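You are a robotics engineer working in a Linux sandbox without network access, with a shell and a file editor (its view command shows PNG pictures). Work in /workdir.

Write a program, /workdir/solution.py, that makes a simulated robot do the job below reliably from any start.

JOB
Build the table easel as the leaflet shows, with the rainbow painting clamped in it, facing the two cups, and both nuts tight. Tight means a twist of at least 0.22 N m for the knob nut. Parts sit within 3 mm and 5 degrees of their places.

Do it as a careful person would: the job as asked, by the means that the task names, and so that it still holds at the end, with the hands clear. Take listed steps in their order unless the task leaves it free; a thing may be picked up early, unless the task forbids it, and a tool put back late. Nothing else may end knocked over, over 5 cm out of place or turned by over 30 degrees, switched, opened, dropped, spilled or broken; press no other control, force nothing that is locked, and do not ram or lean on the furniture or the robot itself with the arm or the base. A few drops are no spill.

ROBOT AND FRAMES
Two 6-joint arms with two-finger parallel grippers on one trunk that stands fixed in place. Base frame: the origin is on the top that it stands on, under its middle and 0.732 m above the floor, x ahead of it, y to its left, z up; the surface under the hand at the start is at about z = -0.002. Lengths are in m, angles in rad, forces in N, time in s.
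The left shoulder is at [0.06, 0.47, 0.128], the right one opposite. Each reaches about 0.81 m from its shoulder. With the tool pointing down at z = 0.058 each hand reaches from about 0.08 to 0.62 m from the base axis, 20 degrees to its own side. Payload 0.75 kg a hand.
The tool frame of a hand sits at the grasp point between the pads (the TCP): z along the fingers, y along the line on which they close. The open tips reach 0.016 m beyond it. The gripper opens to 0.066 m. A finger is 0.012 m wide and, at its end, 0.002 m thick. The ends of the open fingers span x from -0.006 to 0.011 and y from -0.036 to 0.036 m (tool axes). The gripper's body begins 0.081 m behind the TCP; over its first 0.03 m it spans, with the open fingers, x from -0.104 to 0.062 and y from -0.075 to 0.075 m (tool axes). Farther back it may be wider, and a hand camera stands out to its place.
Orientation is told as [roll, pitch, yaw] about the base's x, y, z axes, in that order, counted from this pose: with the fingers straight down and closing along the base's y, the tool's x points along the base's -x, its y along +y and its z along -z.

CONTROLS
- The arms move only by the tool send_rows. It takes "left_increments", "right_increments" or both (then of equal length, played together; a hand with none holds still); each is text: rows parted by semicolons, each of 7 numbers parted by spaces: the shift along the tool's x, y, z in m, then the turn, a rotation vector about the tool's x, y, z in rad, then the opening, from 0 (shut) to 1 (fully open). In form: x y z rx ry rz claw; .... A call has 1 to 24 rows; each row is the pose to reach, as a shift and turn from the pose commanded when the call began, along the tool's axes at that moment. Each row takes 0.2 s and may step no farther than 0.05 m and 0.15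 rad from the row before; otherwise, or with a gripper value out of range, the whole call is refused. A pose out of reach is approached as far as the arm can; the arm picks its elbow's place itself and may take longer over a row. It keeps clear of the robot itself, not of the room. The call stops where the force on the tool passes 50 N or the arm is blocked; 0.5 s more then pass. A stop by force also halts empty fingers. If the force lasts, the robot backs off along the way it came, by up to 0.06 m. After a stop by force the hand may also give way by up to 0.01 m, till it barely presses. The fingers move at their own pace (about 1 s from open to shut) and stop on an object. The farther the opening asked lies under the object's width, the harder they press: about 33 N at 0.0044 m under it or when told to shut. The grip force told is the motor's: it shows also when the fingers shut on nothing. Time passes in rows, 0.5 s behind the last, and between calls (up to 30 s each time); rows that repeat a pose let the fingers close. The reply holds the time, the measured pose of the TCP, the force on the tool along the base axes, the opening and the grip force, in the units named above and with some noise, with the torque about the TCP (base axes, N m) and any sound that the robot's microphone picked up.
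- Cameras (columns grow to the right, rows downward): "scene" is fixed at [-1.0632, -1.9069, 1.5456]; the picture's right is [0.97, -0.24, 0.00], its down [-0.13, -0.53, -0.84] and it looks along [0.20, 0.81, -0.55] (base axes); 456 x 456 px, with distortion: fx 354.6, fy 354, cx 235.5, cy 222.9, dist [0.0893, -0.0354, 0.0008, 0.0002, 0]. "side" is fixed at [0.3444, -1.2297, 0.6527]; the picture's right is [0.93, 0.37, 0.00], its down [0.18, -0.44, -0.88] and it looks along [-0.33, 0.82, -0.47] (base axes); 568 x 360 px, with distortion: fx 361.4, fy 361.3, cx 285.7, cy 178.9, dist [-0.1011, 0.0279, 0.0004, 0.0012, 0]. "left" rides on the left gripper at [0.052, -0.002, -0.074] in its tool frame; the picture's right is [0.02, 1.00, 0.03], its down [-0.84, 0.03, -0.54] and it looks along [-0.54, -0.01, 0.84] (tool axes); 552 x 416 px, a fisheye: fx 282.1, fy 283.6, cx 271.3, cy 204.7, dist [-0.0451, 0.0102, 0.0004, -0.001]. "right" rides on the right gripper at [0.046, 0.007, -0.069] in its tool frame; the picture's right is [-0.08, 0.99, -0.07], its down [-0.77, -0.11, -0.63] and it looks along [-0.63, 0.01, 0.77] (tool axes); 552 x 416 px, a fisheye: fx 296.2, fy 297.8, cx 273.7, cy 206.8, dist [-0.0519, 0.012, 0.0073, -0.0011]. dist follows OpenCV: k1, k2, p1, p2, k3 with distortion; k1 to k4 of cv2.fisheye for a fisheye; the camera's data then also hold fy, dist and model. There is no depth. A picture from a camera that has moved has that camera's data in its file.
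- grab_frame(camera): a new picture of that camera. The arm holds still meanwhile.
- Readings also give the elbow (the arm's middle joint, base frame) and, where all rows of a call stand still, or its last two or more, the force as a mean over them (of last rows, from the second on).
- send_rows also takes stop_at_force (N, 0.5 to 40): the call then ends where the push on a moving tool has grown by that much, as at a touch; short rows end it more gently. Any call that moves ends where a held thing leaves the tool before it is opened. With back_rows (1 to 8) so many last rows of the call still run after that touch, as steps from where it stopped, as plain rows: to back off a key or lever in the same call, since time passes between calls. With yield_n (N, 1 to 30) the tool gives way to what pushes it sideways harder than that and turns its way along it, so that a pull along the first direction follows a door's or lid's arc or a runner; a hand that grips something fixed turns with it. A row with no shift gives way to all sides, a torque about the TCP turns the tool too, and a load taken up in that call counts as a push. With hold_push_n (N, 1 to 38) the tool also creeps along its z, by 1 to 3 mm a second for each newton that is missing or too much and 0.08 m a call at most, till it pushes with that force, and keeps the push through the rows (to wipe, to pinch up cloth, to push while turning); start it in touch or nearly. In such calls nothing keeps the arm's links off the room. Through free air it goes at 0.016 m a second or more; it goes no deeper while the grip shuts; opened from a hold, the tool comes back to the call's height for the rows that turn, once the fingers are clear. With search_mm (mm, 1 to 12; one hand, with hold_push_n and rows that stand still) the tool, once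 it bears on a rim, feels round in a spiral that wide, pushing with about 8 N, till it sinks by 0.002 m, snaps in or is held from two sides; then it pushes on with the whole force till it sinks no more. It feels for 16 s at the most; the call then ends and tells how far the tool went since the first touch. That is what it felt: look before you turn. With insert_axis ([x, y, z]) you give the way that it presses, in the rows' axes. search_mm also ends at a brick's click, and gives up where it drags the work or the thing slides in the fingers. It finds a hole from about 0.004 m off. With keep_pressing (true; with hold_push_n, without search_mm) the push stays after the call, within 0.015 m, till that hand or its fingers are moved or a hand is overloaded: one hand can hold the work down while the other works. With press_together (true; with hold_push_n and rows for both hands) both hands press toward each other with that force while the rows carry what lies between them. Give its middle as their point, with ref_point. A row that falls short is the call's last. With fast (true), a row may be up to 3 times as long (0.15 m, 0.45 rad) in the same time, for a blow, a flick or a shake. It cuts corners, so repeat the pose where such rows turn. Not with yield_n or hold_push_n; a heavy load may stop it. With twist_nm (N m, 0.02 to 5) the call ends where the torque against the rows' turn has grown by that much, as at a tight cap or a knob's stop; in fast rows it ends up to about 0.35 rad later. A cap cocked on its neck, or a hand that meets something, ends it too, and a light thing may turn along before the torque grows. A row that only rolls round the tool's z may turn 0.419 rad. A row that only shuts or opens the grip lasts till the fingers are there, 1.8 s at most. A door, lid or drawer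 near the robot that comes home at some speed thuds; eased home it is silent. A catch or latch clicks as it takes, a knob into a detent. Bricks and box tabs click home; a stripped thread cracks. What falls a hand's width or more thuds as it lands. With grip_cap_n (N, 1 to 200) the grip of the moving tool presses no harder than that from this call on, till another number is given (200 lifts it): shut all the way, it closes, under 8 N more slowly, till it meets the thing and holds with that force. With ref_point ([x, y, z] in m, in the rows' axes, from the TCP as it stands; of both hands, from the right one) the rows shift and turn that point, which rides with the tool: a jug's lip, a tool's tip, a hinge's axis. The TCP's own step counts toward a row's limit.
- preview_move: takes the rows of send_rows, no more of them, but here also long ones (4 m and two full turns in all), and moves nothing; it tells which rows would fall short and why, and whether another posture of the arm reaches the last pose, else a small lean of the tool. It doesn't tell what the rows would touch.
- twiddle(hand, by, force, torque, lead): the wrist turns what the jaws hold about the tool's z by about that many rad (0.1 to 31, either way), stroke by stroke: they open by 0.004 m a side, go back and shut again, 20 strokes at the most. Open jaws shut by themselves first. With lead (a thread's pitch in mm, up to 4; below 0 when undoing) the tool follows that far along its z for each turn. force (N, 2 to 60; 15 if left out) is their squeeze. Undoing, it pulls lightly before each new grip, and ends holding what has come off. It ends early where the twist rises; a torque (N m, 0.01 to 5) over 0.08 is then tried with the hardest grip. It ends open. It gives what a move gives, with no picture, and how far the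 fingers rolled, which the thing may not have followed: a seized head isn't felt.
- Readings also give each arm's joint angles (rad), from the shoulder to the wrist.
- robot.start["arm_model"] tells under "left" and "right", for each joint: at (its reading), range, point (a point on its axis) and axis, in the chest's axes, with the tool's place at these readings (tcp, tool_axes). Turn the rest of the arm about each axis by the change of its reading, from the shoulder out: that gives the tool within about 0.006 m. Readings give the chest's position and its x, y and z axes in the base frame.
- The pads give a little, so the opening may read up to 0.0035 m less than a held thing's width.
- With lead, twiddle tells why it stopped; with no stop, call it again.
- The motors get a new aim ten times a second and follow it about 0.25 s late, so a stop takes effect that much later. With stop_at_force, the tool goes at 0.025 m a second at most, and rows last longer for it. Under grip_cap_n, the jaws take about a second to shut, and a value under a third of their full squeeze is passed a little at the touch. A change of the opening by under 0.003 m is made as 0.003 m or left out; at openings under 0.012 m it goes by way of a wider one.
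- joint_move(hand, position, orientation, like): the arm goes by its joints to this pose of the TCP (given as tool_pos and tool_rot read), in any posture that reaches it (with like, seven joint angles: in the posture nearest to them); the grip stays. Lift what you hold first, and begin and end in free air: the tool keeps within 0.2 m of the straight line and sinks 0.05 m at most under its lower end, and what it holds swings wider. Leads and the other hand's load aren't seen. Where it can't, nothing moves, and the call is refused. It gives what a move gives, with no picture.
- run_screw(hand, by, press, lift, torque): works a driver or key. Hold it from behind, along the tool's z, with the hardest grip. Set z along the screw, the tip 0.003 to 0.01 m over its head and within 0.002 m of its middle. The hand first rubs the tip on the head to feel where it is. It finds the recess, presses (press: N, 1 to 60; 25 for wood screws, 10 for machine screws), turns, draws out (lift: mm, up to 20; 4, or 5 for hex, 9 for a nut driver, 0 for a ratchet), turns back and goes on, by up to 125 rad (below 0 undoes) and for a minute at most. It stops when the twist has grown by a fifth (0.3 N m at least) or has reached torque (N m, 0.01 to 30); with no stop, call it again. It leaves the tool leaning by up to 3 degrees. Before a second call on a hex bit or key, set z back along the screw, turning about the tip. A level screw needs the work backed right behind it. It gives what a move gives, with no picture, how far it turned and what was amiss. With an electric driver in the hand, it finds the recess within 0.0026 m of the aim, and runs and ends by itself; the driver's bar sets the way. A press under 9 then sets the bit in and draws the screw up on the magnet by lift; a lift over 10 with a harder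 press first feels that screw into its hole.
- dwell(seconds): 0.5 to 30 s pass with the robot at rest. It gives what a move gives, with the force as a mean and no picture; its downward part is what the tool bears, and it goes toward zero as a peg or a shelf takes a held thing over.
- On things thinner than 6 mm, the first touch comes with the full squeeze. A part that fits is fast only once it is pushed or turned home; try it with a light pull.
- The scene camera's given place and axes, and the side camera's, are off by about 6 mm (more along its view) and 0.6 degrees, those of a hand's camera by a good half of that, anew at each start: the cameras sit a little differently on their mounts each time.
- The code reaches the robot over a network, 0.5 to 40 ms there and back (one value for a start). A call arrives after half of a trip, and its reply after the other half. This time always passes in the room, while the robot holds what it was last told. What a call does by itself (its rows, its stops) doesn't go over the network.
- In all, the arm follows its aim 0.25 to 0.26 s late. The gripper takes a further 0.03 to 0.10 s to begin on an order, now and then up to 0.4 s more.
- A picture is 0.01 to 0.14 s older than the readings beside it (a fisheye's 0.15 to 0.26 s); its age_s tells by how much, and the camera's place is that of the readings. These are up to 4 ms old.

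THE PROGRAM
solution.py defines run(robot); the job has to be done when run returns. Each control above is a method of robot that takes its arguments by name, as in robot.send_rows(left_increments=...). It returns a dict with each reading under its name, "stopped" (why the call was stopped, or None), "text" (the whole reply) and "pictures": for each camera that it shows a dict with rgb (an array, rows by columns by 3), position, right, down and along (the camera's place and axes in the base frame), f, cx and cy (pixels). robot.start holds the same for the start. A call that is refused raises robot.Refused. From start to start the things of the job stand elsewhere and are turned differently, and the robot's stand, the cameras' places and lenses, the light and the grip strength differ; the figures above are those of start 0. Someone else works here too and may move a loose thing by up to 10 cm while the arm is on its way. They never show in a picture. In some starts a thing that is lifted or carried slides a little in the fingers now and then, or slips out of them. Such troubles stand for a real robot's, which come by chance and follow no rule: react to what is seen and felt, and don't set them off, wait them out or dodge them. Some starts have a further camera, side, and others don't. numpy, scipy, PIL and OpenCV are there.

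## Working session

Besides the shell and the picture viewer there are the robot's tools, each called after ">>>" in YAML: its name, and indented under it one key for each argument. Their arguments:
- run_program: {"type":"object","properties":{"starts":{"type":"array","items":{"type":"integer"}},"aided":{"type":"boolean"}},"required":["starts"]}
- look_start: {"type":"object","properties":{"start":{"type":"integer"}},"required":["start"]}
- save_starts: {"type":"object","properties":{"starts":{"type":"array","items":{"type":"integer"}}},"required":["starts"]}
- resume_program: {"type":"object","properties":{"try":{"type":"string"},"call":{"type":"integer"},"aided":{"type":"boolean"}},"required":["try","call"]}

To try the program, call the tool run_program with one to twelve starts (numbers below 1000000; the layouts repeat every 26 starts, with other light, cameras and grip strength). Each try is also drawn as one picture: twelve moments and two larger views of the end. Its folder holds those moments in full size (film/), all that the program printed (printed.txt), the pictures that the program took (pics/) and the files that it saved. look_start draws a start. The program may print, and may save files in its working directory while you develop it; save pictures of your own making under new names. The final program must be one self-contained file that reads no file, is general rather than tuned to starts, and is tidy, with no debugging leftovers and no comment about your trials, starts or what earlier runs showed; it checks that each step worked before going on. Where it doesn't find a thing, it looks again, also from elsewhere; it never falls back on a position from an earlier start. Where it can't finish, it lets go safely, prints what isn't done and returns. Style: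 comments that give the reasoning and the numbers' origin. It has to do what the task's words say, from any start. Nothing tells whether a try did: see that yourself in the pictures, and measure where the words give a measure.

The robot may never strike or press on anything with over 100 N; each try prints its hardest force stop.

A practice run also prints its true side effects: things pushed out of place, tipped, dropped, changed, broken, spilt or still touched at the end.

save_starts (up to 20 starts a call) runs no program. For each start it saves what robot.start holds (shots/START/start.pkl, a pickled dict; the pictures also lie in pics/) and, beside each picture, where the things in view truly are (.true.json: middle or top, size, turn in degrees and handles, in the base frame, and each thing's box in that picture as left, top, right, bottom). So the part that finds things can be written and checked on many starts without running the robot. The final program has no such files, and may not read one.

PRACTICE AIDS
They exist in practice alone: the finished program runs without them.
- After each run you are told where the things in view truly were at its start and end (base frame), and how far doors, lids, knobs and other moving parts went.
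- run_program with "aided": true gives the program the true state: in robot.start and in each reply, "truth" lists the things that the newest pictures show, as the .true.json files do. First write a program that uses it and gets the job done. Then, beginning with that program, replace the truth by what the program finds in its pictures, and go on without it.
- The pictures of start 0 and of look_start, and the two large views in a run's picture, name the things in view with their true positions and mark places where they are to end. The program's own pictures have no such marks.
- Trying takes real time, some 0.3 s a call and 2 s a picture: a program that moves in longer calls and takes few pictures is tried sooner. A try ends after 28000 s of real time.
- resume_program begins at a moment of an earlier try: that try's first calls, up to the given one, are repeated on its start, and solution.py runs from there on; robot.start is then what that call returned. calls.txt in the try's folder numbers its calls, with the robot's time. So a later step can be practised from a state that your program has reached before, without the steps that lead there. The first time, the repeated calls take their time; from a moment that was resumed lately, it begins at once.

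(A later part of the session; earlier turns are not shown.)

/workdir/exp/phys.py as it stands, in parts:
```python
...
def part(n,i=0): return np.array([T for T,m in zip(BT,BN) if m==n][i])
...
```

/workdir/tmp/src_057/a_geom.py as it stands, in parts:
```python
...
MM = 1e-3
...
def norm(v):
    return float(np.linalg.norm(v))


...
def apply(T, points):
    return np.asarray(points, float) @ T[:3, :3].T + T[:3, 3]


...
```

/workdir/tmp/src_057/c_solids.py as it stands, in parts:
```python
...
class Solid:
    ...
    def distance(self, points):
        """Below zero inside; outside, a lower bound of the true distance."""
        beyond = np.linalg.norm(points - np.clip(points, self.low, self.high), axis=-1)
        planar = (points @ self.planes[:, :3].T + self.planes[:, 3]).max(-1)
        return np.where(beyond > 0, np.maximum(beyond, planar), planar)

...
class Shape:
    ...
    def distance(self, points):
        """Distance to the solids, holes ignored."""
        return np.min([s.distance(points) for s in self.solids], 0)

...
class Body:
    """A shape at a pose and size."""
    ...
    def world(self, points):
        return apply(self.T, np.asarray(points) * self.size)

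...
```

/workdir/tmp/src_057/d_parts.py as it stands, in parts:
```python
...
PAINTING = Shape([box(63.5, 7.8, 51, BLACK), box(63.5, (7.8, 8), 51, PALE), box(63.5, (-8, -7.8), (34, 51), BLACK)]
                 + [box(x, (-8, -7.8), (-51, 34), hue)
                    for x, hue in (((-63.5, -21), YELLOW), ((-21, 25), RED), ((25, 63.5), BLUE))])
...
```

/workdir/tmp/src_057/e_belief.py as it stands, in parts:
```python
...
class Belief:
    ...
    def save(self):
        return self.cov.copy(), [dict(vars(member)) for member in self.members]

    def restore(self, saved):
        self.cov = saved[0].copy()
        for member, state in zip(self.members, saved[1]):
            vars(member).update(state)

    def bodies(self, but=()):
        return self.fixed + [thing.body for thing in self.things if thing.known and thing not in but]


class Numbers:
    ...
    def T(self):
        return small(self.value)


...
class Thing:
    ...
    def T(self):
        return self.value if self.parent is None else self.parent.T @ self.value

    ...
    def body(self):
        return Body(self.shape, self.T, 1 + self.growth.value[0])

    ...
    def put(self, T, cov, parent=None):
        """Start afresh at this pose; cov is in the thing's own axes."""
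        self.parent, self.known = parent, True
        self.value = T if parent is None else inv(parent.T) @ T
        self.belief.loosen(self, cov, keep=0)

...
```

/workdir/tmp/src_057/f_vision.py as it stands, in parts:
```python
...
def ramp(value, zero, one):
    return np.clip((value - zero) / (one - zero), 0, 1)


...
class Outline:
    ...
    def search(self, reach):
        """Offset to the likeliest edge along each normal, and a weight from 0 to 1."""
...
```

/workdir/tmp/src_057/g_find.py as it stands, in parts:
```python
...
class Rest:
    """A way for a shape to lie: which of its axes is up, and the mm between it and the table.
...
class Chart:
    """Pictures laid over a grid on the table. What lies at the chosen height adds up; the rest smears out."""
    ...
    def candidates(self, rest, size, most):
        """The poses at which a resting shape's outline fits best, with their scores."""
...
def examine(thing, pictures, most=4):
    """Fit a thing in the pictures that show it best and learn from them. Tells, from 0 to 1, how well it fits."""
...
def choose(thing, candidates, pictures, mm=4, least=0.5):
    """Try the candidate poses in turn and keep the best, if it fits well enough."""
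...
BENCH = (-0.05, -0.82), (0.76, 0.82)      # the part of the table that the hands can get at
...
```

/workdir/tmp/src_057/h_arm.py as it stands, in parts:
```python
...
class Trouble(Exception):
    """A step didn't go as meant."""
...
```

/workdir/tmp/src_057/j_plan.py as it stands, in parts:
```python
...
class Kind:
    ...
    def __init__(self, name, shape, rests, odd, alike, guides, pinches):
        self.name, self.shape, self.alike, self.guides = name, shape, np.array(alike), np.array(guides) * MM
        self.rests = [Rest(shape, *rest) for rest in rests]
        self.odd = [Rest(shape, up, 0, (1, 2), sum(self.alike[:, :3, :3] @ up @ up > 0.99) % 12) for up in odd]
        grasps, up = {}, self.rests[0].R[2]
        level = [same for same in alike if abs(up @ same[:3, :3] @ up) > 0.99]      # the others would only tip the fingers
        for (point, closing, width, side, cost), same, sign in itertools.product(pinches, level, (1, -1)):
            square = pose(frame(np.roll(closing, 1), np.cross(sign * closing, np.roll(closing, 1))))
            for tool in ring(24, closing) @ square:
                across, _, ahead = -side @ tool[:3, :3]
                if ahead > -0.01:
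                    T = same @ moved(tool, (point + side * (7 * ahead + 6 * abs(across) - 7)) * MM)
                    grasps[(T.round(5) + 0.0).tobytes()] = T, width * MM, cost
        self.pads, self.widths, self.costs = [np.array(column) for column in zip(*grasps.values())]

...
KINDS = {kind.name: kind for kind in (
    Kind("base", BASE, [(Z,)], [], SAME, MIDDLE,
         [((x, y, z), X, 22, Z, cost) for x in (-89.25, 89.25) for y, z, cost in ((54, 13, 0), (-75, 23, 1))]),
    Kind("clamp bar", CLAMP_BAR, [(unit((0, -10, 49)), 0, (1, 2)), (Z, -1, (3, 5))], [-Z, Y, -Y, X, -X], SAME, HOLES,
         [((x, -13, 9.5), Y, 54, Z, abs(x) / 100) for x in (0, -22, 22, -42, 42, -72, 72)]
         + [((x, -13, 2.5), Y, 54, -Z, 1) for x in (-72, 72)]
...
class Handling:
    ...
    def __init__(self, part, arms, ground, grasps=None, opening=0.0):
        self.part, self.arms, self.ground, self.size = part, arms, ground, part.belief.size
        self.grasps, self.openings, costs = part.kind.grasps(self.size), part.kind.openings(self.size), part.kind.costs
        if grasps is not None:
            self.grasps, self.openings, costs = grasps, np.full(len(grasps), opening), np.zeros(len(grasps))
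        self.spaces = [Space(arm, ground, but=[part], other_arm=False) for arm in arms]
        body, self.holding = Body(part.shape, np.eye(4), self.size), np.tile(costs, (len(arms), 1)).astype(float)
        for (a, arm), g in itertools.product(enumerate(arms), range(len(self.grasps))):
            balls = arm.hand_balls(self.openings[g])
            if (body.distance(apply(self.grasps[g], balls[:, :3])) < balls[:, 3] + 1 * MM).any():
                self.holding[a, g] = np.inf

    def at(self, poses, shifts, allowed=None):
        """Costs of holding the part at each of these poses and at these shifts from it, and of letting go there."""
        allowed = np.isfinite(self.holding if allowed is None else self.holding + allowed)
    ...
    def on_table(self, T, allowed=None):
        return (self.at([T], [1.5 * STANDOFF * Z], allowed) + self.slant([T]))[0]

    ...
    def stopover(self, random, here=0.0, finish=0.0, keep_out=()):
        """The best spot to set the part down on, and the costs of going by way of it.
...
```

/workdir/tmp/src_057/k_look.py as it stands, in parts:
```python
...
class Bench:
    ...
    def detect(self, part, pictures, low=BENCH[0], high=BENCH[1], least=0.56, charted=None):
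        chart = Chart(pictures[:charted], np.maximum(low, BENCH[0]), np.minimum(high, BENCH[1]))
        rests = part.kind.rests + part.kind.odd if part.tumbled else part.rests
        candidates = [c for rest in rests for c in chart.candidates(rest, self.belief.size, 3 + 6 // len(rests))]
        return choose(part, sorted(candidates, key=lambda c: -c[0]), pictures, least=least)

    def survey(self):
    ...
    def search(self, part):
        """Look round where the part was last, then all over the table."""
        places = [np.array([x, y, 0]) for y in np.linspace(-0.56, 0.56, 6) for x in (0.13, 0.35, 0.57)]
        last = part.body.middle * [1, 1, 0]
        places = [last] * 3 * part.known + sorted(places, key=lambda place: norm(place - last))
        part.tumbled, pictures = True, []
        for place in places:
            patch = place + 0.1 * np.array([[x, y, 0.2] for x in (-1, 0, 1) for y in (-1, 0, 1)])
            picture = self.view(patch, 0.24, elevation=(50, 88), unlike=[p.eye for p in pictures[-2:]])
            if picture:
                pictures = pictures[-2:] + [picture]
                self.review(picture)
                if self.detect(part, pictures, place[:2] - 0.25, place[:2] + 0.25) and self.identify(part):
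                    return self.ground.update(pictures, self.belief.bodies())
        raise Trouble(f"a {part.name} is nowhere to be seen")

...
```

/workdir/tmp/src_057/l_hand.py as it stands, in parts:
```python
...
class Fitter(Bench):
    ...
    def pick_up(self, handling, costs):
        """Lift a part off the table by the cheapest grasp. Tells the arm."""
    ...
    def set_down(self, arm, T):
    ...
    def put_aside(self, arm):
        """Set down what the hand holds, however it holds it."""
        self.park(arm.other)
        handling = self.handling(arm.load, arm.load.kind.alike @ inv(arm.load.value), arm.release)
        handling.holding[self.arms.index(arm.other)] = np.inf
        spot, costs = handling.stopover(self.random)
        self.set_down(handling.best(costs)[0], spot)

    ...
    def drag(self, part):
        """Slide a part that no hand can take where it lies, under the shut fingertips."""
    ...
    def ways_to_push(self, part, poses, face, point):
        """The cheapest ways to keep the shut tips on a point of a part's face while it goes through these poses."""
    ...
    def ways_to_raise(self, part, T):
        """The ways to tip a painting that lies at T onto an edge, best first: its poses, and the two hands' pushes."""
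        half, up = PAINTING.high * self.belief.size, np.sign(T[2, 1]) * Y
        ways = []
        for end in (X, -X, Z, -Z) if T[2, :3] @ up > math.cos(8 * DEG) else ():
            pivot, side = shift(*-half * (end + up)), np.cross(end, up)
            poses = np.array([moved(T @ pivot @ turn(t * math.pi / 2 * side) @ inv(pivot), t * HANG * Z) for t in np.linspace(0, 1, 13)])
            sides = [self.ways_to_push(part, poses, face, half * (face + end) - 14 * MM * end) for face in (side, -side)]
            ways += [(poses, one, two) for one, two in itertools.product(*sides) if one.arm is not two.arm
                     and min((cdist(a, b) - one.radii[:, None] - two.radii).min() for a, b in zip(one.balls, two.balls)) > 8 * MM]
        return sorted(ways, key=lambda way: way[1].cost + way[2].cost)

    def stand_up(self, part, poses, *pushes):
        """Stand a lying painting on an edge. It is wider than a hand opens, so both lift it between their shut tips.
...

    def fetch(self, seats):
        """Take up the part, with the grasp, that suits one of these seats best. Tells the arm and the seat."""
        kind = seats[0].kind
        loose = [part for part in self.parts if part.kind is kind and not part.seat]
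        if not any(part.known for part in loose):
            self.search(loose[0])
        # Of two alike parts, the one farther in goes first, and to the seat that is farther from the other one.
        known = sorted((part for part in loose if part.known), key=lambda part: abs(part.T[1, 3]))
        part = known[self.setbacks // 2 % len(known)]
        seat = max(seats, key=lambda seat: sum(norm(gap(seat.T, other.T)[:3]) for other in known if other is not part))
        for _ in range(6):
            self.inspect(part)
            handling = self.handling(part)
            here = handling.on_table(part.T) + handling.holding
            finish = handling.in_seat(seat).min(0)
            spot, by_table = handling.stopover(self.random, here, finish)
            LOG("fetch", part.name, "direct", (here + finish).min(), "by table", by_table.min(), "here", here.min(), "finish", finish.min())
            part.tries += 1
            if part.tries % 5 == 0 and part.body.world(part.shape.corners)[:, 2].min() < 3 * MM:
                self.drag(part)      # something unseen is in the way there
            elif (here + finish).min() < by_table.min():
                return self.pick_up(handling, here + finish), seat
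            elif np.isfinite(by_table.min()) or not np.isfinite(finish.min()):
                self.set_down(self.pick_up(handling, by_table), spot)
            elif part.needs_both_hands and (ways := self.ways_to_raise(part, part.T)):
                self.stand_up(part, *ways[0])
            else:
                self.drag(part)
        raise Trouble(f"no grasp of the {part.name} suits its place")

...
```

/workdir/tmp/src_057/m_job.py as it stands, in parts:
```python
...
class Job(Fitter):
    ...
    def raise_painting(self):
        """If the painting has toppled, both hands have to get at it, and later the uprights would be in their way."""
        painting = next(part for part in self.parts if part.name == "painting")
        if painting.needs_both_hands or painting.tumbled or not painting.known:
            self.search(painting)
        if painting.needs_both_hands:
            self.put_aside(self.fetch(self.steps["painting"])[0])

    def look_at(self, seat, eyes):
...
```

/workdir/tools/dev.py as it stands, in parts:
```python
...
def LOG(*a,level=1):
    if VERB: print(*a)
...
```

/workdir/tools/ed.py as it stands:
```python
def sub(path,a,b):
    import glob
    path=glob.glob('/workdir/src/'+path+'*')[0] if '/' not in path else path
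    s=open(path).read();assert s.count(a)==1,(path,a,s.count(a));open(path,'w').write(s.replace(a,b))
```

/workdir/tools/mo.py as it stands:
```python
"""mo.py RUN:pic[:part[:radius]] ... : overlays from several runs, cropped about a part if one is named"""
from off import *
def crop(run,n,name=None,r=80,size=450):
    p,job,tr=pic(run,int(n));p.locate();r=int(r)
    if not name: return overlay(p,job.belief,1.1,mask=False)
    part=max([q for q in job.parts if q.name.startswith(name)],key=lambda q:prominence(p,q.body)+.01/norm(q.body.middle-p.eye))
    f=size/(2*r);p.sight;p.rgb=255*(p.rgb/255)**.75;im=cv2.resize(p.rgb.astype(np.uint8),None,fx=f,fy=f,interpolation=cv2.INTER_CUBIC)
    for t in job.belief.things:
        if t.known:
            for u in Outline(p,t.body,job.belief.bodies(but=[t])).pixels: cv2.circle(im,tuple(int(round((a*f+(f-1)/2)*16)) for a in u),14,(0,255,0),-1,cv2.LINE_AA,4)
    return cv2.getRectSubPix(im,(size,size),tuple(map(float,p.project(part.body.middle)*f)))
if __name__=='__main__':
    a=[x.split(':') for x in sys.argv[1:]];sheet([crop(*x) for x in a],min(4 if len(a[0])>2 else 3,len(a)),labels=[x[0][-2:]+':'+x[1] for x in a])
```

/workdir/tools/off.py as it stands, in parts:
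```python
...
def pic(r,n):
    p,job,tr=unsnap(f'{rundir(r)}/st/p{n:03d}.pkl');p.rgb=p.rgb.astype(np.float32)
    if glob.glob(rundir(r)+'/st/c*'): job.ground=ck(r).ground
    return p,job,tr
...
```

```bash
cd /workdir && tools/lq 058_start134 230 480 | grep -v cand | cut -c1-150 | head -50
```

```text
 230 look_at upright 0.88 [0.35 0.13 0.25] TRUE [ 0.3 -0.3 0.3] tilt 0
 233 fetch foot rail direct 2.46 by table 6.47 here 0.44 finish 0.44
 233 take right foot rail [-76. 0. 3.69] [ 0.71 -0. -0.71] [ 0.71 -0. 0.71]
 244 gone [ 0.05 -0.56 -1.24 0.88 0.7 -7.1 ] width 32.8
 245 SAID send_rows ['stopped in row 6 (right hand): the held thing left the tool; the commanded pose is now the measured one'] stopped in row 6 (righ
 245 TROUBLE the foot rail slipped out of the right hand
 264 identified foot rail True [ 85. -162.93 8.12] [-0. -0. 1.] [([0.08, -0.16, 0.00], -152.0, 0)]
 264 fetch foot rail direct 2.58 by table 6.62 here 0.53 finish 0.43
 264 take right foot rail [-76. 0. 3.69] [ 0.71 -0. -0.71] [ 0.71 -0. 0.71]
 275 gone [ 0.55 0.77 0.14 4.82 -0.9 -7.18] width 32.8
 278 SAID send_rows ['heard: thud', 'stopped in row 15 (right hand): the held thing left the tool; the commanded pose is now the measured one'] stoppe
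 278 TROUBLE the foot rail slipped out of the right hand
 290 missing nut 0 True [0. 0.]
 296 missing nut 0 True [0. 0.]
 298 missing nut 0.06 True [0. 0.]
 308 missing nut 0.03 True [0. 0.]
 340 TROUBLE a foot rail is nowhere to be seen
 350 missing nut 0.01 True [0. 0.]
 354 missing nut 0.0 False [-44. 130.52]
 377 identified foot rail False [358.13 303.57 17.02] [ 0.03 0.98 -0.21] [([0.12, -0.05, 0.01], 70.0, 168)]
 396 identified foot rail False [123.4 306.17 16.7 ] [ 0. 1. -0.] [([0.12, -0.05, 0.01], 70.0, 168)]
 408 TROUBLE a foot rail is nowhere to be seen
 425 identified foot rail False [285.06 340.3 8.49] [-0. -0. 1.] [([0.12, -0.05, 0.01], 70.0, 168)]
 449 identified foot rail False [121.71 -57.15 16.34] [ 0.02 1. -0.05] [([0.12, -0.05, 0.01], 70.0, 168)]
 476 TROUBLE a foot rail is nowhere to be seen
```

```bash
cd /workdir && cat src/g_find.py; tools/lg 058_start134 275 292 | grep -E "PIC|cand" | head -24 | tr '\n' ';' ; echo; tools/lg 058_start150 187 200 | grep -E "PIC|paint" | head -24 | tr '\n' ';'; echo; tools/lg 058_start138 470 478 2 | grep -E "PIC|paint" | tr '\n' ';'
```

```text
# ----------------------------------------------------------------------------
# Finding things on the table
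# ----------------------------------------------------------------------------

class Rest:
    """A way for a shape to lie: which of its axes is up, and the mm between it and the table.

    rough says how unsure that is (mm of height, degrees of tilt); turns is how often its outline
    repeats in a full turn (0: it is round).
    """

    def __init__(self, shape, up=Z, lift=0, rough=(0.3, 0.3), turns=1):
        self.shape, self.rough, self.turns = shape, rough, turns
        self.R = frame(up, X if abs(up[0]) < 0.9 else Z).T
        self.lift = lift * MM - ((shape.corners - shape.middle) @ self.R[2]).min()
        # Its edges as seen from straight above: place, inward direction and material.
        tops = shape.faces @ self.R[2] > 0.05
        k = np.flatnonzero(tops.sum(1) == 1)
        inward = -unit(shape.faces[k, tops[k].argmin(1)] @ self.R.T * [1, 1, 0])
        to = shape.points[k] + 0.6 * MM * inward @ self.R - 99 * self.R[2]
        depth, stuff, _, _ = shape.cast(99 * self.R[2], unit(to))
        shown = abs(depth - np.linalg.norm(to, axis=1)) < 4 * MM
        points, inward = (shape.points[k][shown] - shape.middle) @ self.R.T, inward[shown]
        J = np.c_[inward[:, :2], np.cross(points, inward)[:, 2] / shape.radius]
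        share = np.sqrt(np.einsum("ni,ij,nj->n", J, np.linalg.inv(J.T @ J + np.eye(3)), J))
        k = np.searchsorted(np.cumsum(share) / share.sum(), (np.arange(48) + 0.5) / 48)
        self.points, self.stuff, self.ways = points[k], stuff[shown][k], np.arctan2(inward[k, 1], inward[k, 0])

    def at(self, xy, yaw, size):
        R = rot(yaw * Z) @ self.R
        return pose(R, np.r_[xy, self.lift * size] - R @ self.shape.middle * size)

    def put(self, thing, T, mm, degrees):
        doubt = (mm, mm, self.rough[0]), (self.rough[1], self.rough[1], degrees if self.turns else 0.1)
        thing.put(T, spread(*doubt, thing.level(T)))


class Chart:
    """Pictures laid over a grid on the table. What lies at the chosen height adds up; the rest smears out."""

    def __init__(self, pictures, low, high, cell=2.5 * MM):
        self.pictures, self.cell, self.layers = pictures, cell, {}
        self.grid = np.moveaxis(np.mgrid[low[0]:high[0]:cell, low[1]:high[1]:cell], 0, -1).astype(np.float32)

    def views(self, height, slant=2.1):
        """For each picture: its pixel for each cell, the cells it shows from near enough, and their distance."""
        points = np.dstack([self.grid, np.full(self.grid.shape[:2], height)])
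        for picture in self.pictures:
            pixels = picture.locate().project(points)
            far = np.linalg.norm(points - picture.eye, axis=2)
            shown = far < np.minimum(picture.sight[picture.cell(pixels)], slant * (picture.eye[2] - height))
            yield picture, pixels, shown, far[shown]

    def read(self, layer, points):
        """A layer's values under points; its rim goes on beyond the grid."""
        cells = np.clip((points[..., :2] - self.grid[0, 0]) / self.cell + 0.5, 0, np.array(layer.shape) - 1).astype(int)
        return layer[cells[..., 0], cells[..., 1]]

    def edges(self, stuff, height):
        """For 12 directions, 0 to 1 in each cell: is there an edge with the material on that side?"""
        if (stuff, height) not in self.layers:
            weights = np.ones(self.grid.shape[:2], np.float32)
            total = np.array([0.15 * weights] * 12)
            for picture, pixels, shown, far in self.views(height):
                along_x, along_y = [g[shown] for g in np.gradient(pixels, axis=(0, 1))]
                cells, weight = picture.cell(pixels[shown]), far ** -3
                weights[shown] += weight
                for i, angle in enumerate(np.arange(12) * math.pi / 6):
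                    tangent = math.cos(angle) * along_y - math.sin(angle) * along_x
                    way = np.round(np.arctan2(tangent[:, 0], -tangent[:, 1]) * 6 / math.pi).astype(int) % 12
                    off = picture.edge_distance(stuff)[(way, *cells)] * far / (4 * picture.focal[0] * 1.2 * self.cell)
                    total[i][shown] += weight / (1 + off ** 2)
            self.layers[stuff, height] = total / weights
        return self.layers[stuff, height]

    def candidates(self, rest, size, most):
        """The poses at which a resting shape's outline fits best, with their scores."""
        heights = np.round((rest.points[:, 2] + rest.lift) * size / (4 * MM)) * 4 * MM
        pad, (rows, columns) = int(rest.shape.radius * size / self.cell) + 1, self.grid.shape[:2]
        layers = {key: np.pad(self.edges(*key), ((0, 0), (pad, pad), (pad, pad))) for key in sorted(set(zip(rest.stuff, heights)))}
        yaws = np.arange(0, 2 * math.pi / rest.turns, min(0.2, 2.2 / pad)) if rest.turns else [0]
        peaks = []
        for yaw in yaws:
            score = np.zeros((rows, columns), np.float32)
            places = np.round(rest.points @ rot(yaw * Z).T * size / self.cell).astype(int) + pad
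            ways = np.round((rest.ways + yaw) * 6 / math.pi).astype(int) % 12
            for (i, j, _), way, *key in zip(places, ways, rest.stuff, heights):
                score += layers[tuple(key)][way, i:i + rows, j:j + columns]
            top = np.flatnonzero(score >= cv2.dilate(score, np.ones((9, 9))))
            peaks += [(score.flat[k] / len(ways), self.grid.reshape(-1, 2)[k], yaw)
                      for k in top[np.argsort(-score.flat[top])[:most]]]
        chosen = []
        for score, xy, yaw in sorted(peaks, key=lambda peak: -peak[0]):
            if len(chosen) < most and all(norm(xy - p) > 10 * self.cell or abs(wrap(yaw - a)) > 0.7 for _, p, a in chosen):
                chosen.append((score, xy, yaw))
        return [(score, rest, rest.at(xy, yaw, size)) for score, xy, yaw in chosen]


def prominence(picture, body):
    """How much of a body a picture shows, and how large."""
    points = body.world(body.shape.points[::len(body.shape.points) // 40])
    return picture.locate().shows(points).mean() ** 2 / norm(body.middle - picture.eye)


def examine(thing, pictures, most=4):
    """Fit a thing in the pictures that show it best and learn from them. Tells, from 0 to 1, how well it fits."""
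    found = total = 0.0
    for picture in sorted(pictures, key=lambda p: -prominence(p, thing.body))[:most]:
        fit = Fit(picture, thing)
        if fit.count >= 12:
            found += fit.count * (fit.quality * fit.colour_match() - 0.01 * norm(fit.x))
            total += fit.count
            if found < 0.3 * total:
                break
            if fit.quality > 0.55:
                fit.accept()
    return found / (total + 8)


def choose(thing, candidates, pictures, mm=4, least=0.5):
    """Try the candidate poses in turn and keep the best, if it fits well enough."""
    belief = thing.belief
    before, best = belief.save(), (least, None)
    for score, rest, T in candidates:
        points = Body(thing.shape, T, belief.size).world(thing.shape.points[::5])
        if all((body.distance(points) < 0).mean() < 0.15 for body in belief.bodies(but=[thing])):
            rest.put(thing, T, mm, min(8, mm * MM / thing.shape.radius / DEG))
            # Far to the side lie the things of other benches, so there a find has to be more convincing.
            quality = examine(thing, pictures) - 0.2 * ramp(abs(points[:, 1].mean()), 0.56, 0.68)
            LOG(thing.name, "cand", round(float(score), 2), (apply(T, thing.shape.middle) * 1e3).round(), round(heading(T[:3, :3] @ rest.R[0]) / DEG), round(quality, 2), level=2)
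            if quality > best[0]:
                best = quality, belief.save()
            belief.restore(before)
    if best[1]:
        belief.restore(best[1])
    return best[0] if best[1] else 0


BENCH = (-0.05, -0.82), (0.76, 0.82)      # the part of the table that the hands can get at


def find_leaflets(pictures):
    """Leaflets are as pale as the room, so they are found by their pattern: drawings with white between them."""
    chart, layers = Chart(pictures, (0.1, -1.2), (1.1, 1.2), 8 * MM), []
    for height in DRAWING_HEIGHTS:
        total, count = np.zeros((2, *chart.grid.shape[:2]))
        for picture, pixels, shown, _ in chart.views(height, slant=6):
            total[shown] += picture.ink[picture.cell(pixels[shown])] - 0.5
            count += shown
        layers.append(cv2.GaussianBlur(total / (count + 0.3), (0, 0), 0.8))

    def score(guesses):
        x, y, yaw, size = guesses.T[..., None]
        total = 0
        for layer, height in zip(layers, DRAWING_HEIGHTS):
            u, v = size * np.add.outer([0, -0.043, 0.043], DRAWING_COLUMNS)[:, None], size * height * math.tan(30 * DEG)
            ink = chart.read(layer, np.stack([x + u * np.cos(yaw) - v * np.sin(yaw), y + u * np.sin(yaw) + v * np.cos(yaw)], -1))
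            total += (ink[0] - ink[1:].max(0)).mean(1) / len(layers)
        return total

    random, found = np.random.default_rng(0), []
    low, high = np.array([0.3, -1, -130 * DEG, 0.9]), np.array([0.85, 1, -50 * DEG, 1.1])     # facing the robot
    everywhere = random.uniform(low, high, (150000, 4))
    everywhere = everywhere[np.argsort(-np.concatenate([score(some) for some in np.split(everywhere, 15)]))]
    while len(everywhere):
        best = seek(lambda guesses: -score(guesses.clip(low, high)), everywhere[:100], (0.015, 0.015, 0.06, 0.03), random).clip(low, high)
        LOG("leaflet", score(best[None]), best)
        if score(best[None])[0] < 0.35:
            break
        x, y, yaw, size = best
        found.append(Body(LEAFLET, shift(x, y) @ turn(yaw * Z), size))
        everywhere = everywhere[abs(everywhere[:, 1] - y) > 0.42]
    return found


class Ground:
    """Where the table is bare, leaving the kit's parts aside: not under a board, a stand or a neighbour's things.

    room holds the distance to the next spot that isn't known to be bare, clutter to one that is known not to be.
    """

    def __init__(self):
        self.chart = Chart([], *BENCH, 5 * MM)
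        self.votes = np.zeros(self.chart.grid.shape[:2])
        self.room = self.clutter = self.votes + 1

    def update(self, pictures, bodies):
        self.chart.pictures = pictures
        points = np.dstack([self.chart.grid, 0 * self.votes])
        for picture, pixels, shown, far in self.chart.views(0):
            light, rg, gb = [tone[picture.cell(pixels[shown])] for tone in picture.tones]
            bare = (light > -0.45) & (abs(rg) < 0.13) & (abs(rg + gb) < 0.17)
            open_view = cast(bodies, picture.eye, unit(points[shown] - picture.eye))[4] < 0
            # A board hides some bare table from each side, so one sight of the table outweighs two of a board.
            self.votes[shown] += open_view * np.where(bare, 2.5, -1) / far ** 2
        for body in bodies:
            if body.shape is not LEAFLET and abs(body.world(body.shape.corners)[:, 2].min()) < 2 * MM:
                under = body.distance(points + 2 * MM * Z) < np.where(self.votes == 0, 25 * MM, 4 * MM)
                self.votes[under] = np.maximum(self.votes[under], 1)
        speck = np.ones((3, 3))
        taken = ndimage.binary_closing(ndimage.binary_opening(self.votes <= 0, speck), speck, 2)
        self.room = ndimage.distance_transform_edt(~taken) * self.chart.cell
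        self.clutter = ndimage.distance_transform_edt(~(taken & (self.votes < 0))) * self.chart.cell

    def gaps(self, layer, bodies):
        """One of the two layers with bodies added to it; below zero inside whatever is in the way."""
        points = np.dstack([self.chart.grid, 0 * layer])
        layer = np.min([layer] + [body.distance(points + min(body.middle[2], 15 * MM) * Z) for body in bodies], 0)
        return layer - ndimage.distance_transform_edt(layer <= 0) * self.chart.cell
 277 PIC 61 right; 286 PIC 62 left; 290 PIC 63 right; 292 PIC 64 right;
 196 PIC 50 left; 198 PIC 51 left; 200 PIC 52 left;
 474 PIC 79 left; 474   fit painting 0.7 32 0.67 3.0; 474   fit painting 5 19 0.61 2.0; 474   fit painting 8 31 0.51 0.5; 477 PIC 80 left; 477   fit painting 0.7 31 0.57 0.4; 477   fit painting 5 25 0.62 1.2; 477   fit painting 8 19 0.55 0.4; 477 TROUBLE the painting has turned in the fingers; 478 TROUBLE no hand has a way to handle the painting;
```

```bash
cd /workdir && tools/py tools/mo.py 058_start134:61 058_start134:62 058_start150:50 058_start150:52 058_start138:79 058_start138:80; cat > tmp/t3.py <<'EOF'
from off import *
for n in (78,79,80):
    p,job,tr=pic('058_start138',n);part=[q for q in job.parts if q.name=='painting'][0]
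    print(part.body.middle,part.T[2,:3],[(t['centre'],t['yaw'],t.get('tilt')) for t in tr if 'paint' in t['name']],p.arm.T[:3,2])
EOF
tools/py tmp/t3.py
```

```text
[0.19 0.22 0.06] [-1. -0. -0.] [([0.191, 0.215, 0.057], -115.0, 90)] [-0.  0. -1.]
[0.19 0.22 0.11] [-1.    0.01 -0.09] [([0.191, 0.216, 0.101], 28.0, 90)] [ 0.  0. -1.]
[0.21 0.21 0.11] [-0.99  0.   -0.15] [([0.211, 0.211, 0.098], -155.0, 85)] [-0.08 -0.04 -1.  ]
```

View /workdir/tmp/a.png

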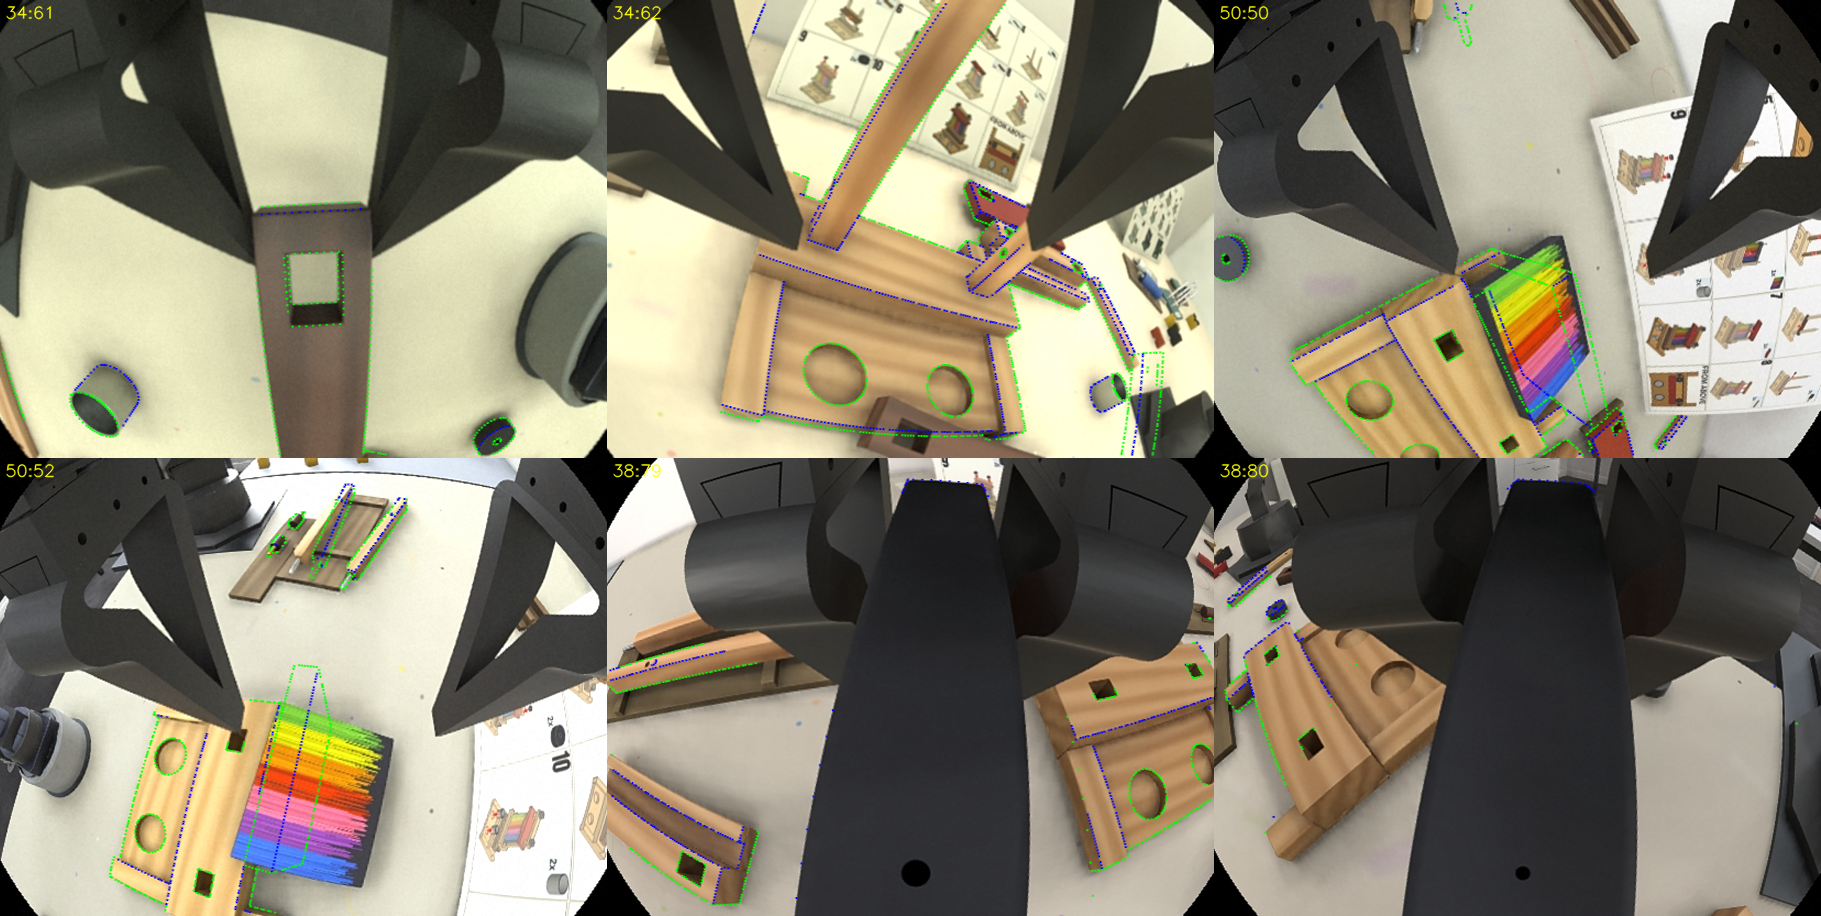

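```bash
cd /workdir && for f in runs/0{38,42,43,45,55,58}_*/log.txt; do awk -v f=$(basename $(dirname $f)) '/ take /{t=$0} /slipped out/{print f, substr(t,3,75)}' $f; done | sed -E 's/  +/ /g'; echo; grep -h "take .* foot rail" runs/0{38,42,43,45,55,58}_*/log.txt | sed -E 's/.*foot rail//; s/-0\. /0. /g; s/  +/ /g; s/-//g' | cut -d']' -f1,2 | sed 's/\[ /[/g' | sort | uniq -c | sort -rn | head; grep -n "^class Fit" -A95 src/f_vision.py
```

```text
042_start14 71 take right head rail [0. 0. 4.61] [-0.26 0. -0.97] [-0.97 0. 
042_start6 732 take right clamp bar [ 0. -13. 11.06] [-0.5 0. -0.87] [-0.87
045_start119 768 take right clamp bar [ 0. -13. 11.56] [-0.5 0. -0.87] [-0.87
045_start124 737 take right ledge [66. 1.5 26.19] [-0.71 0. -0.71] [-0.71 0. 
055_start112 1510 take left ledge [-30. 1.5 25.7] [ 0.87 0. -0.5 ] [-0.5 0. -
055_start114 1214 take left peg [ 4.2 0. -13. ] [-1. 0. -0.] [-0. 0. 1.]
055_start119 458 take right ledge [66. 1.5 26.19] [-0.71 0. -0.71] [-0.71 0. 
055_start124 2260 take right clamp bar [ 0. -13. 10.81] [-0.26 0. -0.97] [-0.97
058_start134 233 take right foot rail [-76. 0. 3.69] [ 0.71 -0. -0.71] [ 0.71
058_start134 264 take right foot rail [-76. 0. 3.69] [ 0.71 -0. -0.71] [ 0.71

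     22  [0. 0. 2.81] [0.26 0. 0.97
     20  [66. 0. 3.69] [0.71 0. 0.71
     17  [76. 0. 3.69] [0.71 0. 0.71
      2  [0. 0. 3.56] [0.5 0. 0.87
      1  [30. 0. 1.5] [0. 0. 1.
213:class Fit:
214-    """The pose and size of a thing that explain a picture best, given how unsure both are.
215-
216-    quality is the share of its outline that was found, from 0 to 1; count is the number of edge points.
217-    """
218-
219-    def __init__(self, picture, thing):
220-        picture.arm.assume(picture.q)
221-        self.picture, self.thing, belief = picture.locate(), thing, thing.belief
222-        arm, self.start, self.others = picture.arm, thing.body, belief.bodies(but=[thing])
223-        camera = arm.jacobian(picture.q) + belief.row((arm.bracket, twists(picture.pose)))
224-        self.A = np.vstack([twists(inv(thing.T)) @ (thing.jacobian() - camera), belief.row((thing.growth, [[1.0]]))])
225-        # Errors of the shapes and the lens are common to all points of a fit and don't average out.
226-        self.floor = np.pad(spread(0.12, 0.1, shift(*thing.shape.middle)), (0, 1)) + np.diag([0] * 6 + [0.002 ** 2])
227-        self.root = np.linalg.cholesky(self.A @ belief.cov @ self.A.T + self.floor)
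228-        self.quality, self.x = 0.0, np.zeros(7)       # x: the change of pose, in standard deviations
229-        outline = Outline(picture, self.start, self.others)
230-        self.count = len(outline.points)
231-        if self.count >= 12:
232-            doubt = np.percentile(np.linalg.norm(outline.J @ self.root, axis=1), 85)
233-            if doubt > 1.2:
234-                self.sweep(outline, doubt)
235-            self.refine()
236-
237-    def body(self):
238-        step = self.root @ self.x
239-        return Body(self.start.shape, self.start.T @ small(step), self.start.size + step[6])
240-
241-    def sweep(self, outline, doubt):
242-        """Random search: keep the best poses, scatter ever more closely about them."""
243-        random = np.random.default_rng(0)
244-        k = np.searchsorted(np.cumsum(outline.worth(self.root)), (np.arange(100) + 0.5) / 100)
245-        view = inv(self.picture.pose) @ self.start.T
246-        J = outline.J[k] @ self.root
247-        n = int(np.clip(150 * doubt, 300, 3000))
248-        guesses = random.normal(size=(n, 7)) * 1.4 * np.linspace(0, 1, n)[:, None] ** 0.4
249-        for blur in np.geomspace(np.clip(doubt / 2.5, 1.5, 8), 1.2, 3 if doubt < 4 else 6):
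250-            steps = guesses @ self.root.T
251-            R = (view[:3, :3] @ rots(steps[:, 3:6])).transpose(0, 2, 1)
252-            points = outline.points[k] @ R * (self.start.size + steps[:, 6, None, None]) + apply(view, steps[:, None, :3])
253-            pixels = self.picture.lens(points)
254-            tangents = (self.picture.lens(points + 1e-4 * outline.along[k] @ R) - pixels) * outline.side[k, None]
255-            ways = np.round(np.arctan2(tangents[..., 0], -tangents[..., 1]) * 6 / math.pi).astype(int) % 12
256-            rows, columns = self.picture.cell(pixels)
257-            far = np.zeros(ways.shape)
258-            for stuff in set(outline.stuff[k]):
259-                some = outline.stuff[k] == stuff
260-                far[:, some] = self.picture.edge_distance(stuff)[ways[:, some], rows[:, some], columns[:, some]] / 4
261-            found = np.where(self.picture.sight[rows, columns] > 0, 1 / (1 + (far / blur) ** 2), 0.3)
262-            best = guesses[np.argsort(0.004 * (guesses ** 2).sum(1) - found.mean(1))[:20]]
263-            scatter = np.linalg.cholesky(np.linalg.inv(4 * np.eye(7) + J.T @ J / (len(k) * (0.45 * blur) ** 2)))
264-            guesses = np.vstack([best, np.repeat(best, 20, 0) + random.normal(size=(400, 7)) @ scatter.T])
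265-        self.x = best[0]
266-
267-    def refine(self):
268-        for reach in (4, 3, 2.5, 1.5):
269-            if reach in (4, 2.5):
270-                outline = Outline(self.picture, self.body(), self.others)
271-            outline.place(self.body())
272-            self.count = len(outline.points)
273-            if self.count < 12:
274-                return
275-            offset, seen = outline.search(reach)
276-            J = outline.J @ self.root
277-            target = offset + J @ self.x
278-            for _ in range(4):
279-                # Edges scatter by about 0.4 pixels, but neighbours err alike: count each as 0.8.
280-                weight = seen * np.where(outline.faint, 0.3, 1) / (1 + (3 * (target - J @ self.x) / reach) ** 2) / 0.8 ** 2
281-                self.x = np.linalg.solve(J.T * weight @ J + np.eye(7), J.T * weight @ target)
282-        self.information, self.pull = outline.J.T * weight @ outline.J, outline.J.T * weight @ target
283-        found = ramp(seen, 0.1, 0.35) * ramp(abs(target - J @ self.x), 1.5, 0.7)
284-        worth = outline.worth(np.diag([0.01] * 3 + [0.1] * 3 + [0])) * np.where(outline.faint, 0.3 + 0.7 * found, 1)
285-        self.quality, self.outline = float(found @ worth / worth.sum()), outline
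286-
287-    def colour_match(self):
288-        """The share of the thing's visible faces that look like their material."""
289-        picture, body = self.picture, self.body()
290-        points = body.world(np.random.default_rng(0).uniform(body.shape.low, body.shape.high, (400, 3)))
291-        pixels, rays = picture.project(points), unit(points - picture.eye)
292-        depth, stuff, normal, sunk, which = cast([body] + self.others, picture.eye, rays)
293-        shown = (which == 0) & ~sunk & (depth < picture.sight[picture.cell(pixels)]) & ((normal * rays).sum(1) < -GRAZING)
294-        weight = shown * np.maximum(normal[:, 2], 0.25)      # side faces may lie in deep shade
295-        alike = sum(picture.likeness(s)[picture.cell(pixels)] @ (weight * (stuff == s)) for s in set(stuff[shown]))
296-        return (alike + 0.5) / (weight.sum() + 0.5)
297-
298-    def accept(self):
299-        damp = np.linalg.inv(np.eye(7) + self.information @ self.floor)
300-        self.thing.belief.learn(self.A, damp @ self.information, damp @ self.pull)
301-
302-
303-def learn_camera(arm, pictures):
304-    """Take the table's colour, and the camera's place against the fingers, from pictures with the hand open."""
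305-    picture, belief = pictures[0].locate(), arm.belief
306-    grey = np.median([p.rgb.mean(2) for p in pictures], 0).astype(np.float32)
307-    share = np.linspace(0.12, 0.88, 14)[:, None, None]
308-    ends = np.concatenate([(FINGER_EDGES[:, ::sign] + picture.width / 2 * Y) * [1, sign, 1] for sign in (1, -1)])
```

```bash
cd /workdir && cat > tmp/t4.py <<'EOF'
from off import *
import off
for r,name,ns in [('058_start134','foot rail',range(62,72)),('058_start150','painting',range(50,56))]:
  for n in ns:
    p,job,tr=pic(r,n);part=[q for q in job.parts if q.name==name][0]
    t=[t for t in tr if name in t['name']]
    if not t: print(n,'not shown');continue
    c=np.array(t[0]['centre']);out=[]
    ch=Chart([p],c[:2]-.2,c[:2]+.2);up=Z if name=='foot rail' else -Y
    for lift in (0,14):
        rest=Rest(part.shape,up,lift,(8,12),2 if name=='foot rail' else 1)
        C=ch.candidates(rest,job.belief.size,4)
        near=[(i,x) for i,x in enumerate(C) if norm(apply(x[2],part.shape.middle)[:2]-c[:2])<.035]
        for i,(s,_,T) in near[:2]:
            b=job.belief.save();rest.put(part,T,6,5);q=examine(part,[p]);out.append((lift,i,round(float(s),2),round(float(q),2),((part.body.middle-c)*1e3).round().tolist(),round(math.degrees(math.acos(abs(part.T[2,:3]@up))))));job.belief.restore(b)
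    print(n,(p.eye-c).round(2),out)
EOF
tools/py tmp/t4.py
```

```text
62 [-0.01  0.16  0.18] []
63 [ 0.08 -0.32  0.19] [(0, 1, 0.46, 0.33, [15.0, -8.0, -6.0], 0), (14, 2, 0.43, 0.41, [11.0, -14.0, 16.0], 16)]
64 [-0.01 -0.1   0.22] [(0, 0, 0.59, 0.37, [0.0, -2.0, -6.0], 0), (0, 1, 0.42, 0.13, [25.0, -15.0, -6.0], 0), (14, 0, 0.56, 0.89, [2.0, -4.0, 2.0], 13), (14, 1, 0.42, 0.3, [25.0, -18.0, 9.0], 0)]
65 [-0.14 -0.27  0.2 ] []
66 [ 0.1  -0.38  0.21] []
67 [ 0.14 -0.07  0.21] [(0, 0, 0.73, 0.93, [3.0, -3.0, 3.0], 13), (0, 1, 0.58, 0.91, [4.0, -3.0, 4.0], 13), (14, 0, 0.75, 0.93, [3.0, -3.0, 4.0], 13)]
68 [ 0.36 -0.29  0.22] []
69 [ 0.32 -0.03  0.23] []
70 [ 0.11 -0.62  0.21] []
71 [0.05 0.28 0.21] [(0, 0, 0.72, 0.86, [2.0, -8.0, 1.0], 12), (14, 0, 0.75, 0.87, [3.0, -0.0, 6.0], 12)]
50 [-0.09  0.14  0.2 ] [(0, 0, 0.58, 0.59, [14.0, -9.0, -17.0], 16), (0, 1, 0.5, 0.1, [-20.0, 7.0, -16.0], 0), (14, 0, 0.53, 0.06, [-23.0, 22.0, -2.0], 0), (14, 1, 0.5, 0.79, [4.0, -2.0, 4.0], 21)]
51 [-0.13 -0.09  0.19] [(0, 0, 0.53, 0.77, [16.0, 2.0, -15.0], 17), (0, 1, 0.52, 0.82, [17.0, 2.0, -16.0], 17), (14, 0, 0.51, 0.78, [16.0, 1.0, -15.0], 17), (14, 1, 0.46, 0.81, [3.0, -1.0, 3.0], 21)]
52 [ 0.04 -0.03  0.24] [(0, 0, 0.69, 0.7, [3.0, -5.0, -24.0], 5), (0, 3, 0.38, 0.12, [-13.0, 18.0, -16.0], 0), (14, 0, 0.8, 0.7, [2.0, -3.0, -7.0], 8), (14, 1, 0.41, 0.56, [3.0, -14.0, -12.0], 32)]
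53 [0.13 0.18 0.19] [(0, 0, 0.6, 0.49, [2.0, 2.0, -0.0], 24), (0, 1, 0.56, 0.1, [-8.0, 28.0, -16.0], 0), (14, 0, 0.59, 0.7, [7.0, 2.0, 6.0], 22), (14, 1, 0.53, 0.11, [3.0, 33.0, -2.0], 0)]
54 [ 0.01 -0.29  0.19] [(0, 0, 0.36, 0.71, [3.0, -1.0, 4.0], 21), (0, 1, 0.36, 0.07, [8.0, -5.0, -16.0], 0), (14, 0, 0.42, 0.57, [5.0, 15.0, -10.0], 21), (14, 1, 0.36, 0.69, [3.0, -3.0, 6.0], 22)]
55 [-0.25  0.17  0.22] [(0, 1, 0.34, 0.27, [-5.0, 20.0, -16.0], 0)]
```

```bash
cd /workdir && cat > tmp/e.py <<'EOF'
from ed import sub
sub('j_','''        grasps, up = {}, self.rests[0].R[2]
''','''        low = {tuple(rest.R[2].round() + 0): rest for rest in self.odd + self.rests[::-1] if rest.lift < 35 * MM}
        self.propped = [Rest(shape, rest.R[2], 14, (8, 12), rest.turns) for rest in low.values()]      # fallen onto something
        grasps, up = {}, self.rests[0].R[2]
''')
sub('k_','''        chart = Chart(pictures[:charted], np.maximum(low, BENCH[0]), np.minimum(high, BENCH[1]))
        rests = part.kind.rests + part.kind.odd if part.tumbled else part.rests
        candidates = [c for rest in rests for c in chart.candidates(rest, self.belief.size, 3 + 6 // len(rests))]
        return choose(part, sorted(candidates, key=lambda c: -c[0]), pictures, least=least)
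''','''        def candidates(rests, count):
            chart = Chart(pictures[:count], np.maximum(low, BENCH[0]), np.minimum(high, BENCH[1]))
            return [c for rest in rests for c in chart.candidates(rest, self.belief.size, 3 + 6 // len(rests))]

        if part.tumbled:
            found = candidates(part.kind.rests + part.kind.odd, charted) + candidates(part.kind.propped, 1)
        else:
            found = candidates(part.rests, charted)
        return choose(part, sorted(found, key=lambda c: -c[0]), pictures, least=least)
''')
sub('k_','''unlike=[p.eye for p in pictures[-2:]])
            if picture:
                pictures = pictures[-2:] + [picture]
''','''unlike=[p.eye for p in pictures[:2]])
            if picture:
                pictures = [picture] + pictures[:2]
''')
sub('g_','''            LOG(thing.name, "cand"''','''            # So has one that was free to tilt, all the more if it has sunk into the table.
            quality -= (rest.rough[1] > 10) * (0.06 + ramp(-thing.body.world(thing.shape.corners)[:, 2].min(), 3 * MM, 30 * MM))
            LOG(thing.name, "cand"''')
sub('j_','''                self.holding[a, g] = np.inf
''','''                self.holding[a, g] = np.inf
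            # Right before the lens, it doesn't show how the part sits in the fingers.
            self.holding[a, g] += ramp(body.distance((self.grasps[g] @ arm.mount)[:3, 3]), 45 * MM, 25 * MM)
''')
sub('l_','''        handling.holding[self.arms.index(arm.other)] = np.inf
        spot, costs = handling.stopover(self.random)
''','''        handling.holding[:] = [[0 if hand is arm else np.inf] for hand in self.arms]
        spot, costs = handling.stopover(self.random)
''')
sub('l_','''            sides = [self.ways_to_push(''','''            swept = np.array([Body(PAINTING, stage, self.belief.size).world(PAINTING.sparse) for stage in poses[4:]])
            if min(body.distance(swept).min() for body in self.belief.bodies(but=[part])) < 4 * MM:
                continue
            sides = [self.ways_to_push(''')
sub('l_','''            elif part.needs_both_hands and (ways := self.ways_to_raise(part, part.T)):
                self.stand_up(part, *ways[0])
            else:
                self.drag(part)
''','''            else:
                self.rearrange(part)
''')
sub('l_','''    def fetch(self, seats):''','''    def rearrange(self, part):
        """Do something about a part that no hand can take as it lies."""
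        ways = self.ways_to_raise(part, part.T) if part.needs_both_hands else []
        if ways:
            self.stand_up(part, *ways[0])
        else:
            self.drag(part)

    def fetch(self, seats):''')
sub('m_','''        if painting.needs_both_hands or painting.tumbled or not painting.known:
            self.search(painting)
        if painting.needs_both_hands:
            self.put_aside(self.fetch(self.steps["painting"])[0])
''','''        for attempt in range(1, 7):
            if painting.needs_both_hands or painting.tumbled or not painting.known:
                self.search(painting)
            if not painting.needs_both_hands:
                return
            handling = self.handling(painting)
            spot, costs = handling.stopover(self.random, handling.on_table(painting.T) + handling.holding)
            if np.isfinite(costs.min()):
                self.set_down(self.pick_up(handling, costs), spot)
            else:
                (self.rearrange if attempt % 6 else self.drag)(painting)
        raise Trouble("the painting doesn't stand up")
''')
EOF
tools/py tmp/e.py; cat > tmp/t4.py <<'EOF'
from off import *
import off
print({k.name:[(r.R[2].round(1).tolist(),r.turns) for r in k.propped] for k in KINDS.values()}.__repr__().replace('np.int64','').replace('.0',''))
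for r,name,ns in [('058_start134','foot rail',(64,67,71)),('058_start150','painting',(50,51,52))]:
  for n in ns:
    p,job,tr=pic(r,n);part=[q for q in job.parts if q.name==name][0];part.tumbled=True
    c=np.array([t for t in tr if name in t['name']][0]['centre']);t0=time.time()
    q=job.detect(part,[p],c[:2]-.25,c[:2]+.25);print(n,round(q,2),(part.body.middle-c)*1e3,part.T[2,:3],round(time.time()-t0,1))
  job.setbacks=0;h=job.handling(part);print('here',(h.on_table(part.T)+h.holding).min())
EOF
tools/py tmp/t4.py; for x in "140 2209" "131 1623" "135 1960"; do set -- $x; grep -n TROUBLE runs/058_start$1/log.txt | cut -c1-100; done
```

```text
{'base': [([0, 0, 1], 1)], 'clamp bar': [([-0, -0, -1], (1)), ([0, 1, 0], (1)), ([-0, -1, -0], (1)), ([0, -0.2, 1], 1)], 'ledge': [([0, -0.4, -0.9], (1)), ([0, 1, 0], (1)), ([-0, -1, -0], (1)), ([0, 0, 1], 1)], 'painting': [([-0, -1, -0], 1), ([0, 1, 0], 2)], 'upright': [([0, 1, 0], (1)), ([1, 0, 0], 1)], 'foot rail': [([0, 1, 0], (2)), ([0, 0, 1], 2)], 'head rail': [([0, 1, 0], (2)), ([0, 0, 1], 2)], 'nut': [([-0, -0, -1], (0)), ([1, 0, 0], (1)), ([0, 0, 1], 0)], 'cup': [([-0, -0, -1], (0)), ([1, 0, 0], (1)), ([0, 0, 1], 0)], 'peg': [([0, 0, 1], (0)), ([1, 0, 0], 1)]}
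64 0.83 [ 2.21 -4.01  2.28] [ 0.06 -0.23  0.97] 0.9
67 0.85 [ 3.63 -3.19  3.76] [ 0.05 -0.22  0.97] 0.9
71 0.75 [3.64 2.51 7.76] [ 0.08 -0.16  0.98] 0.6
here 0.5788438894689988
50 0.72 [ 4.49 -2.49  3.14] [ 0.03 -0.93 -0.36] 1.8
51 0.75 [ 17.89   1.86 -16.53] [ 0.06 -0.96 -0.28] 1.7
52 0 [-9.8   4.48 25.77] [ 0. -0.  1.] 1.5
here 0.15862704920831616
1960:1|1856 TROUBLE the right arm finds no clear way
2169:1|1986 TROUBLE as it is held now, the cup can't be put in
427:1| 203 TROUBLE the foot rail is no longer where it was
1918:1|1349 TROUBLE the fingers didn't close on the base
800:1| 644 TROUBLE the peg isn't in its place
1934:1|1418 TROUBLE the fingers didn't close on the base
```

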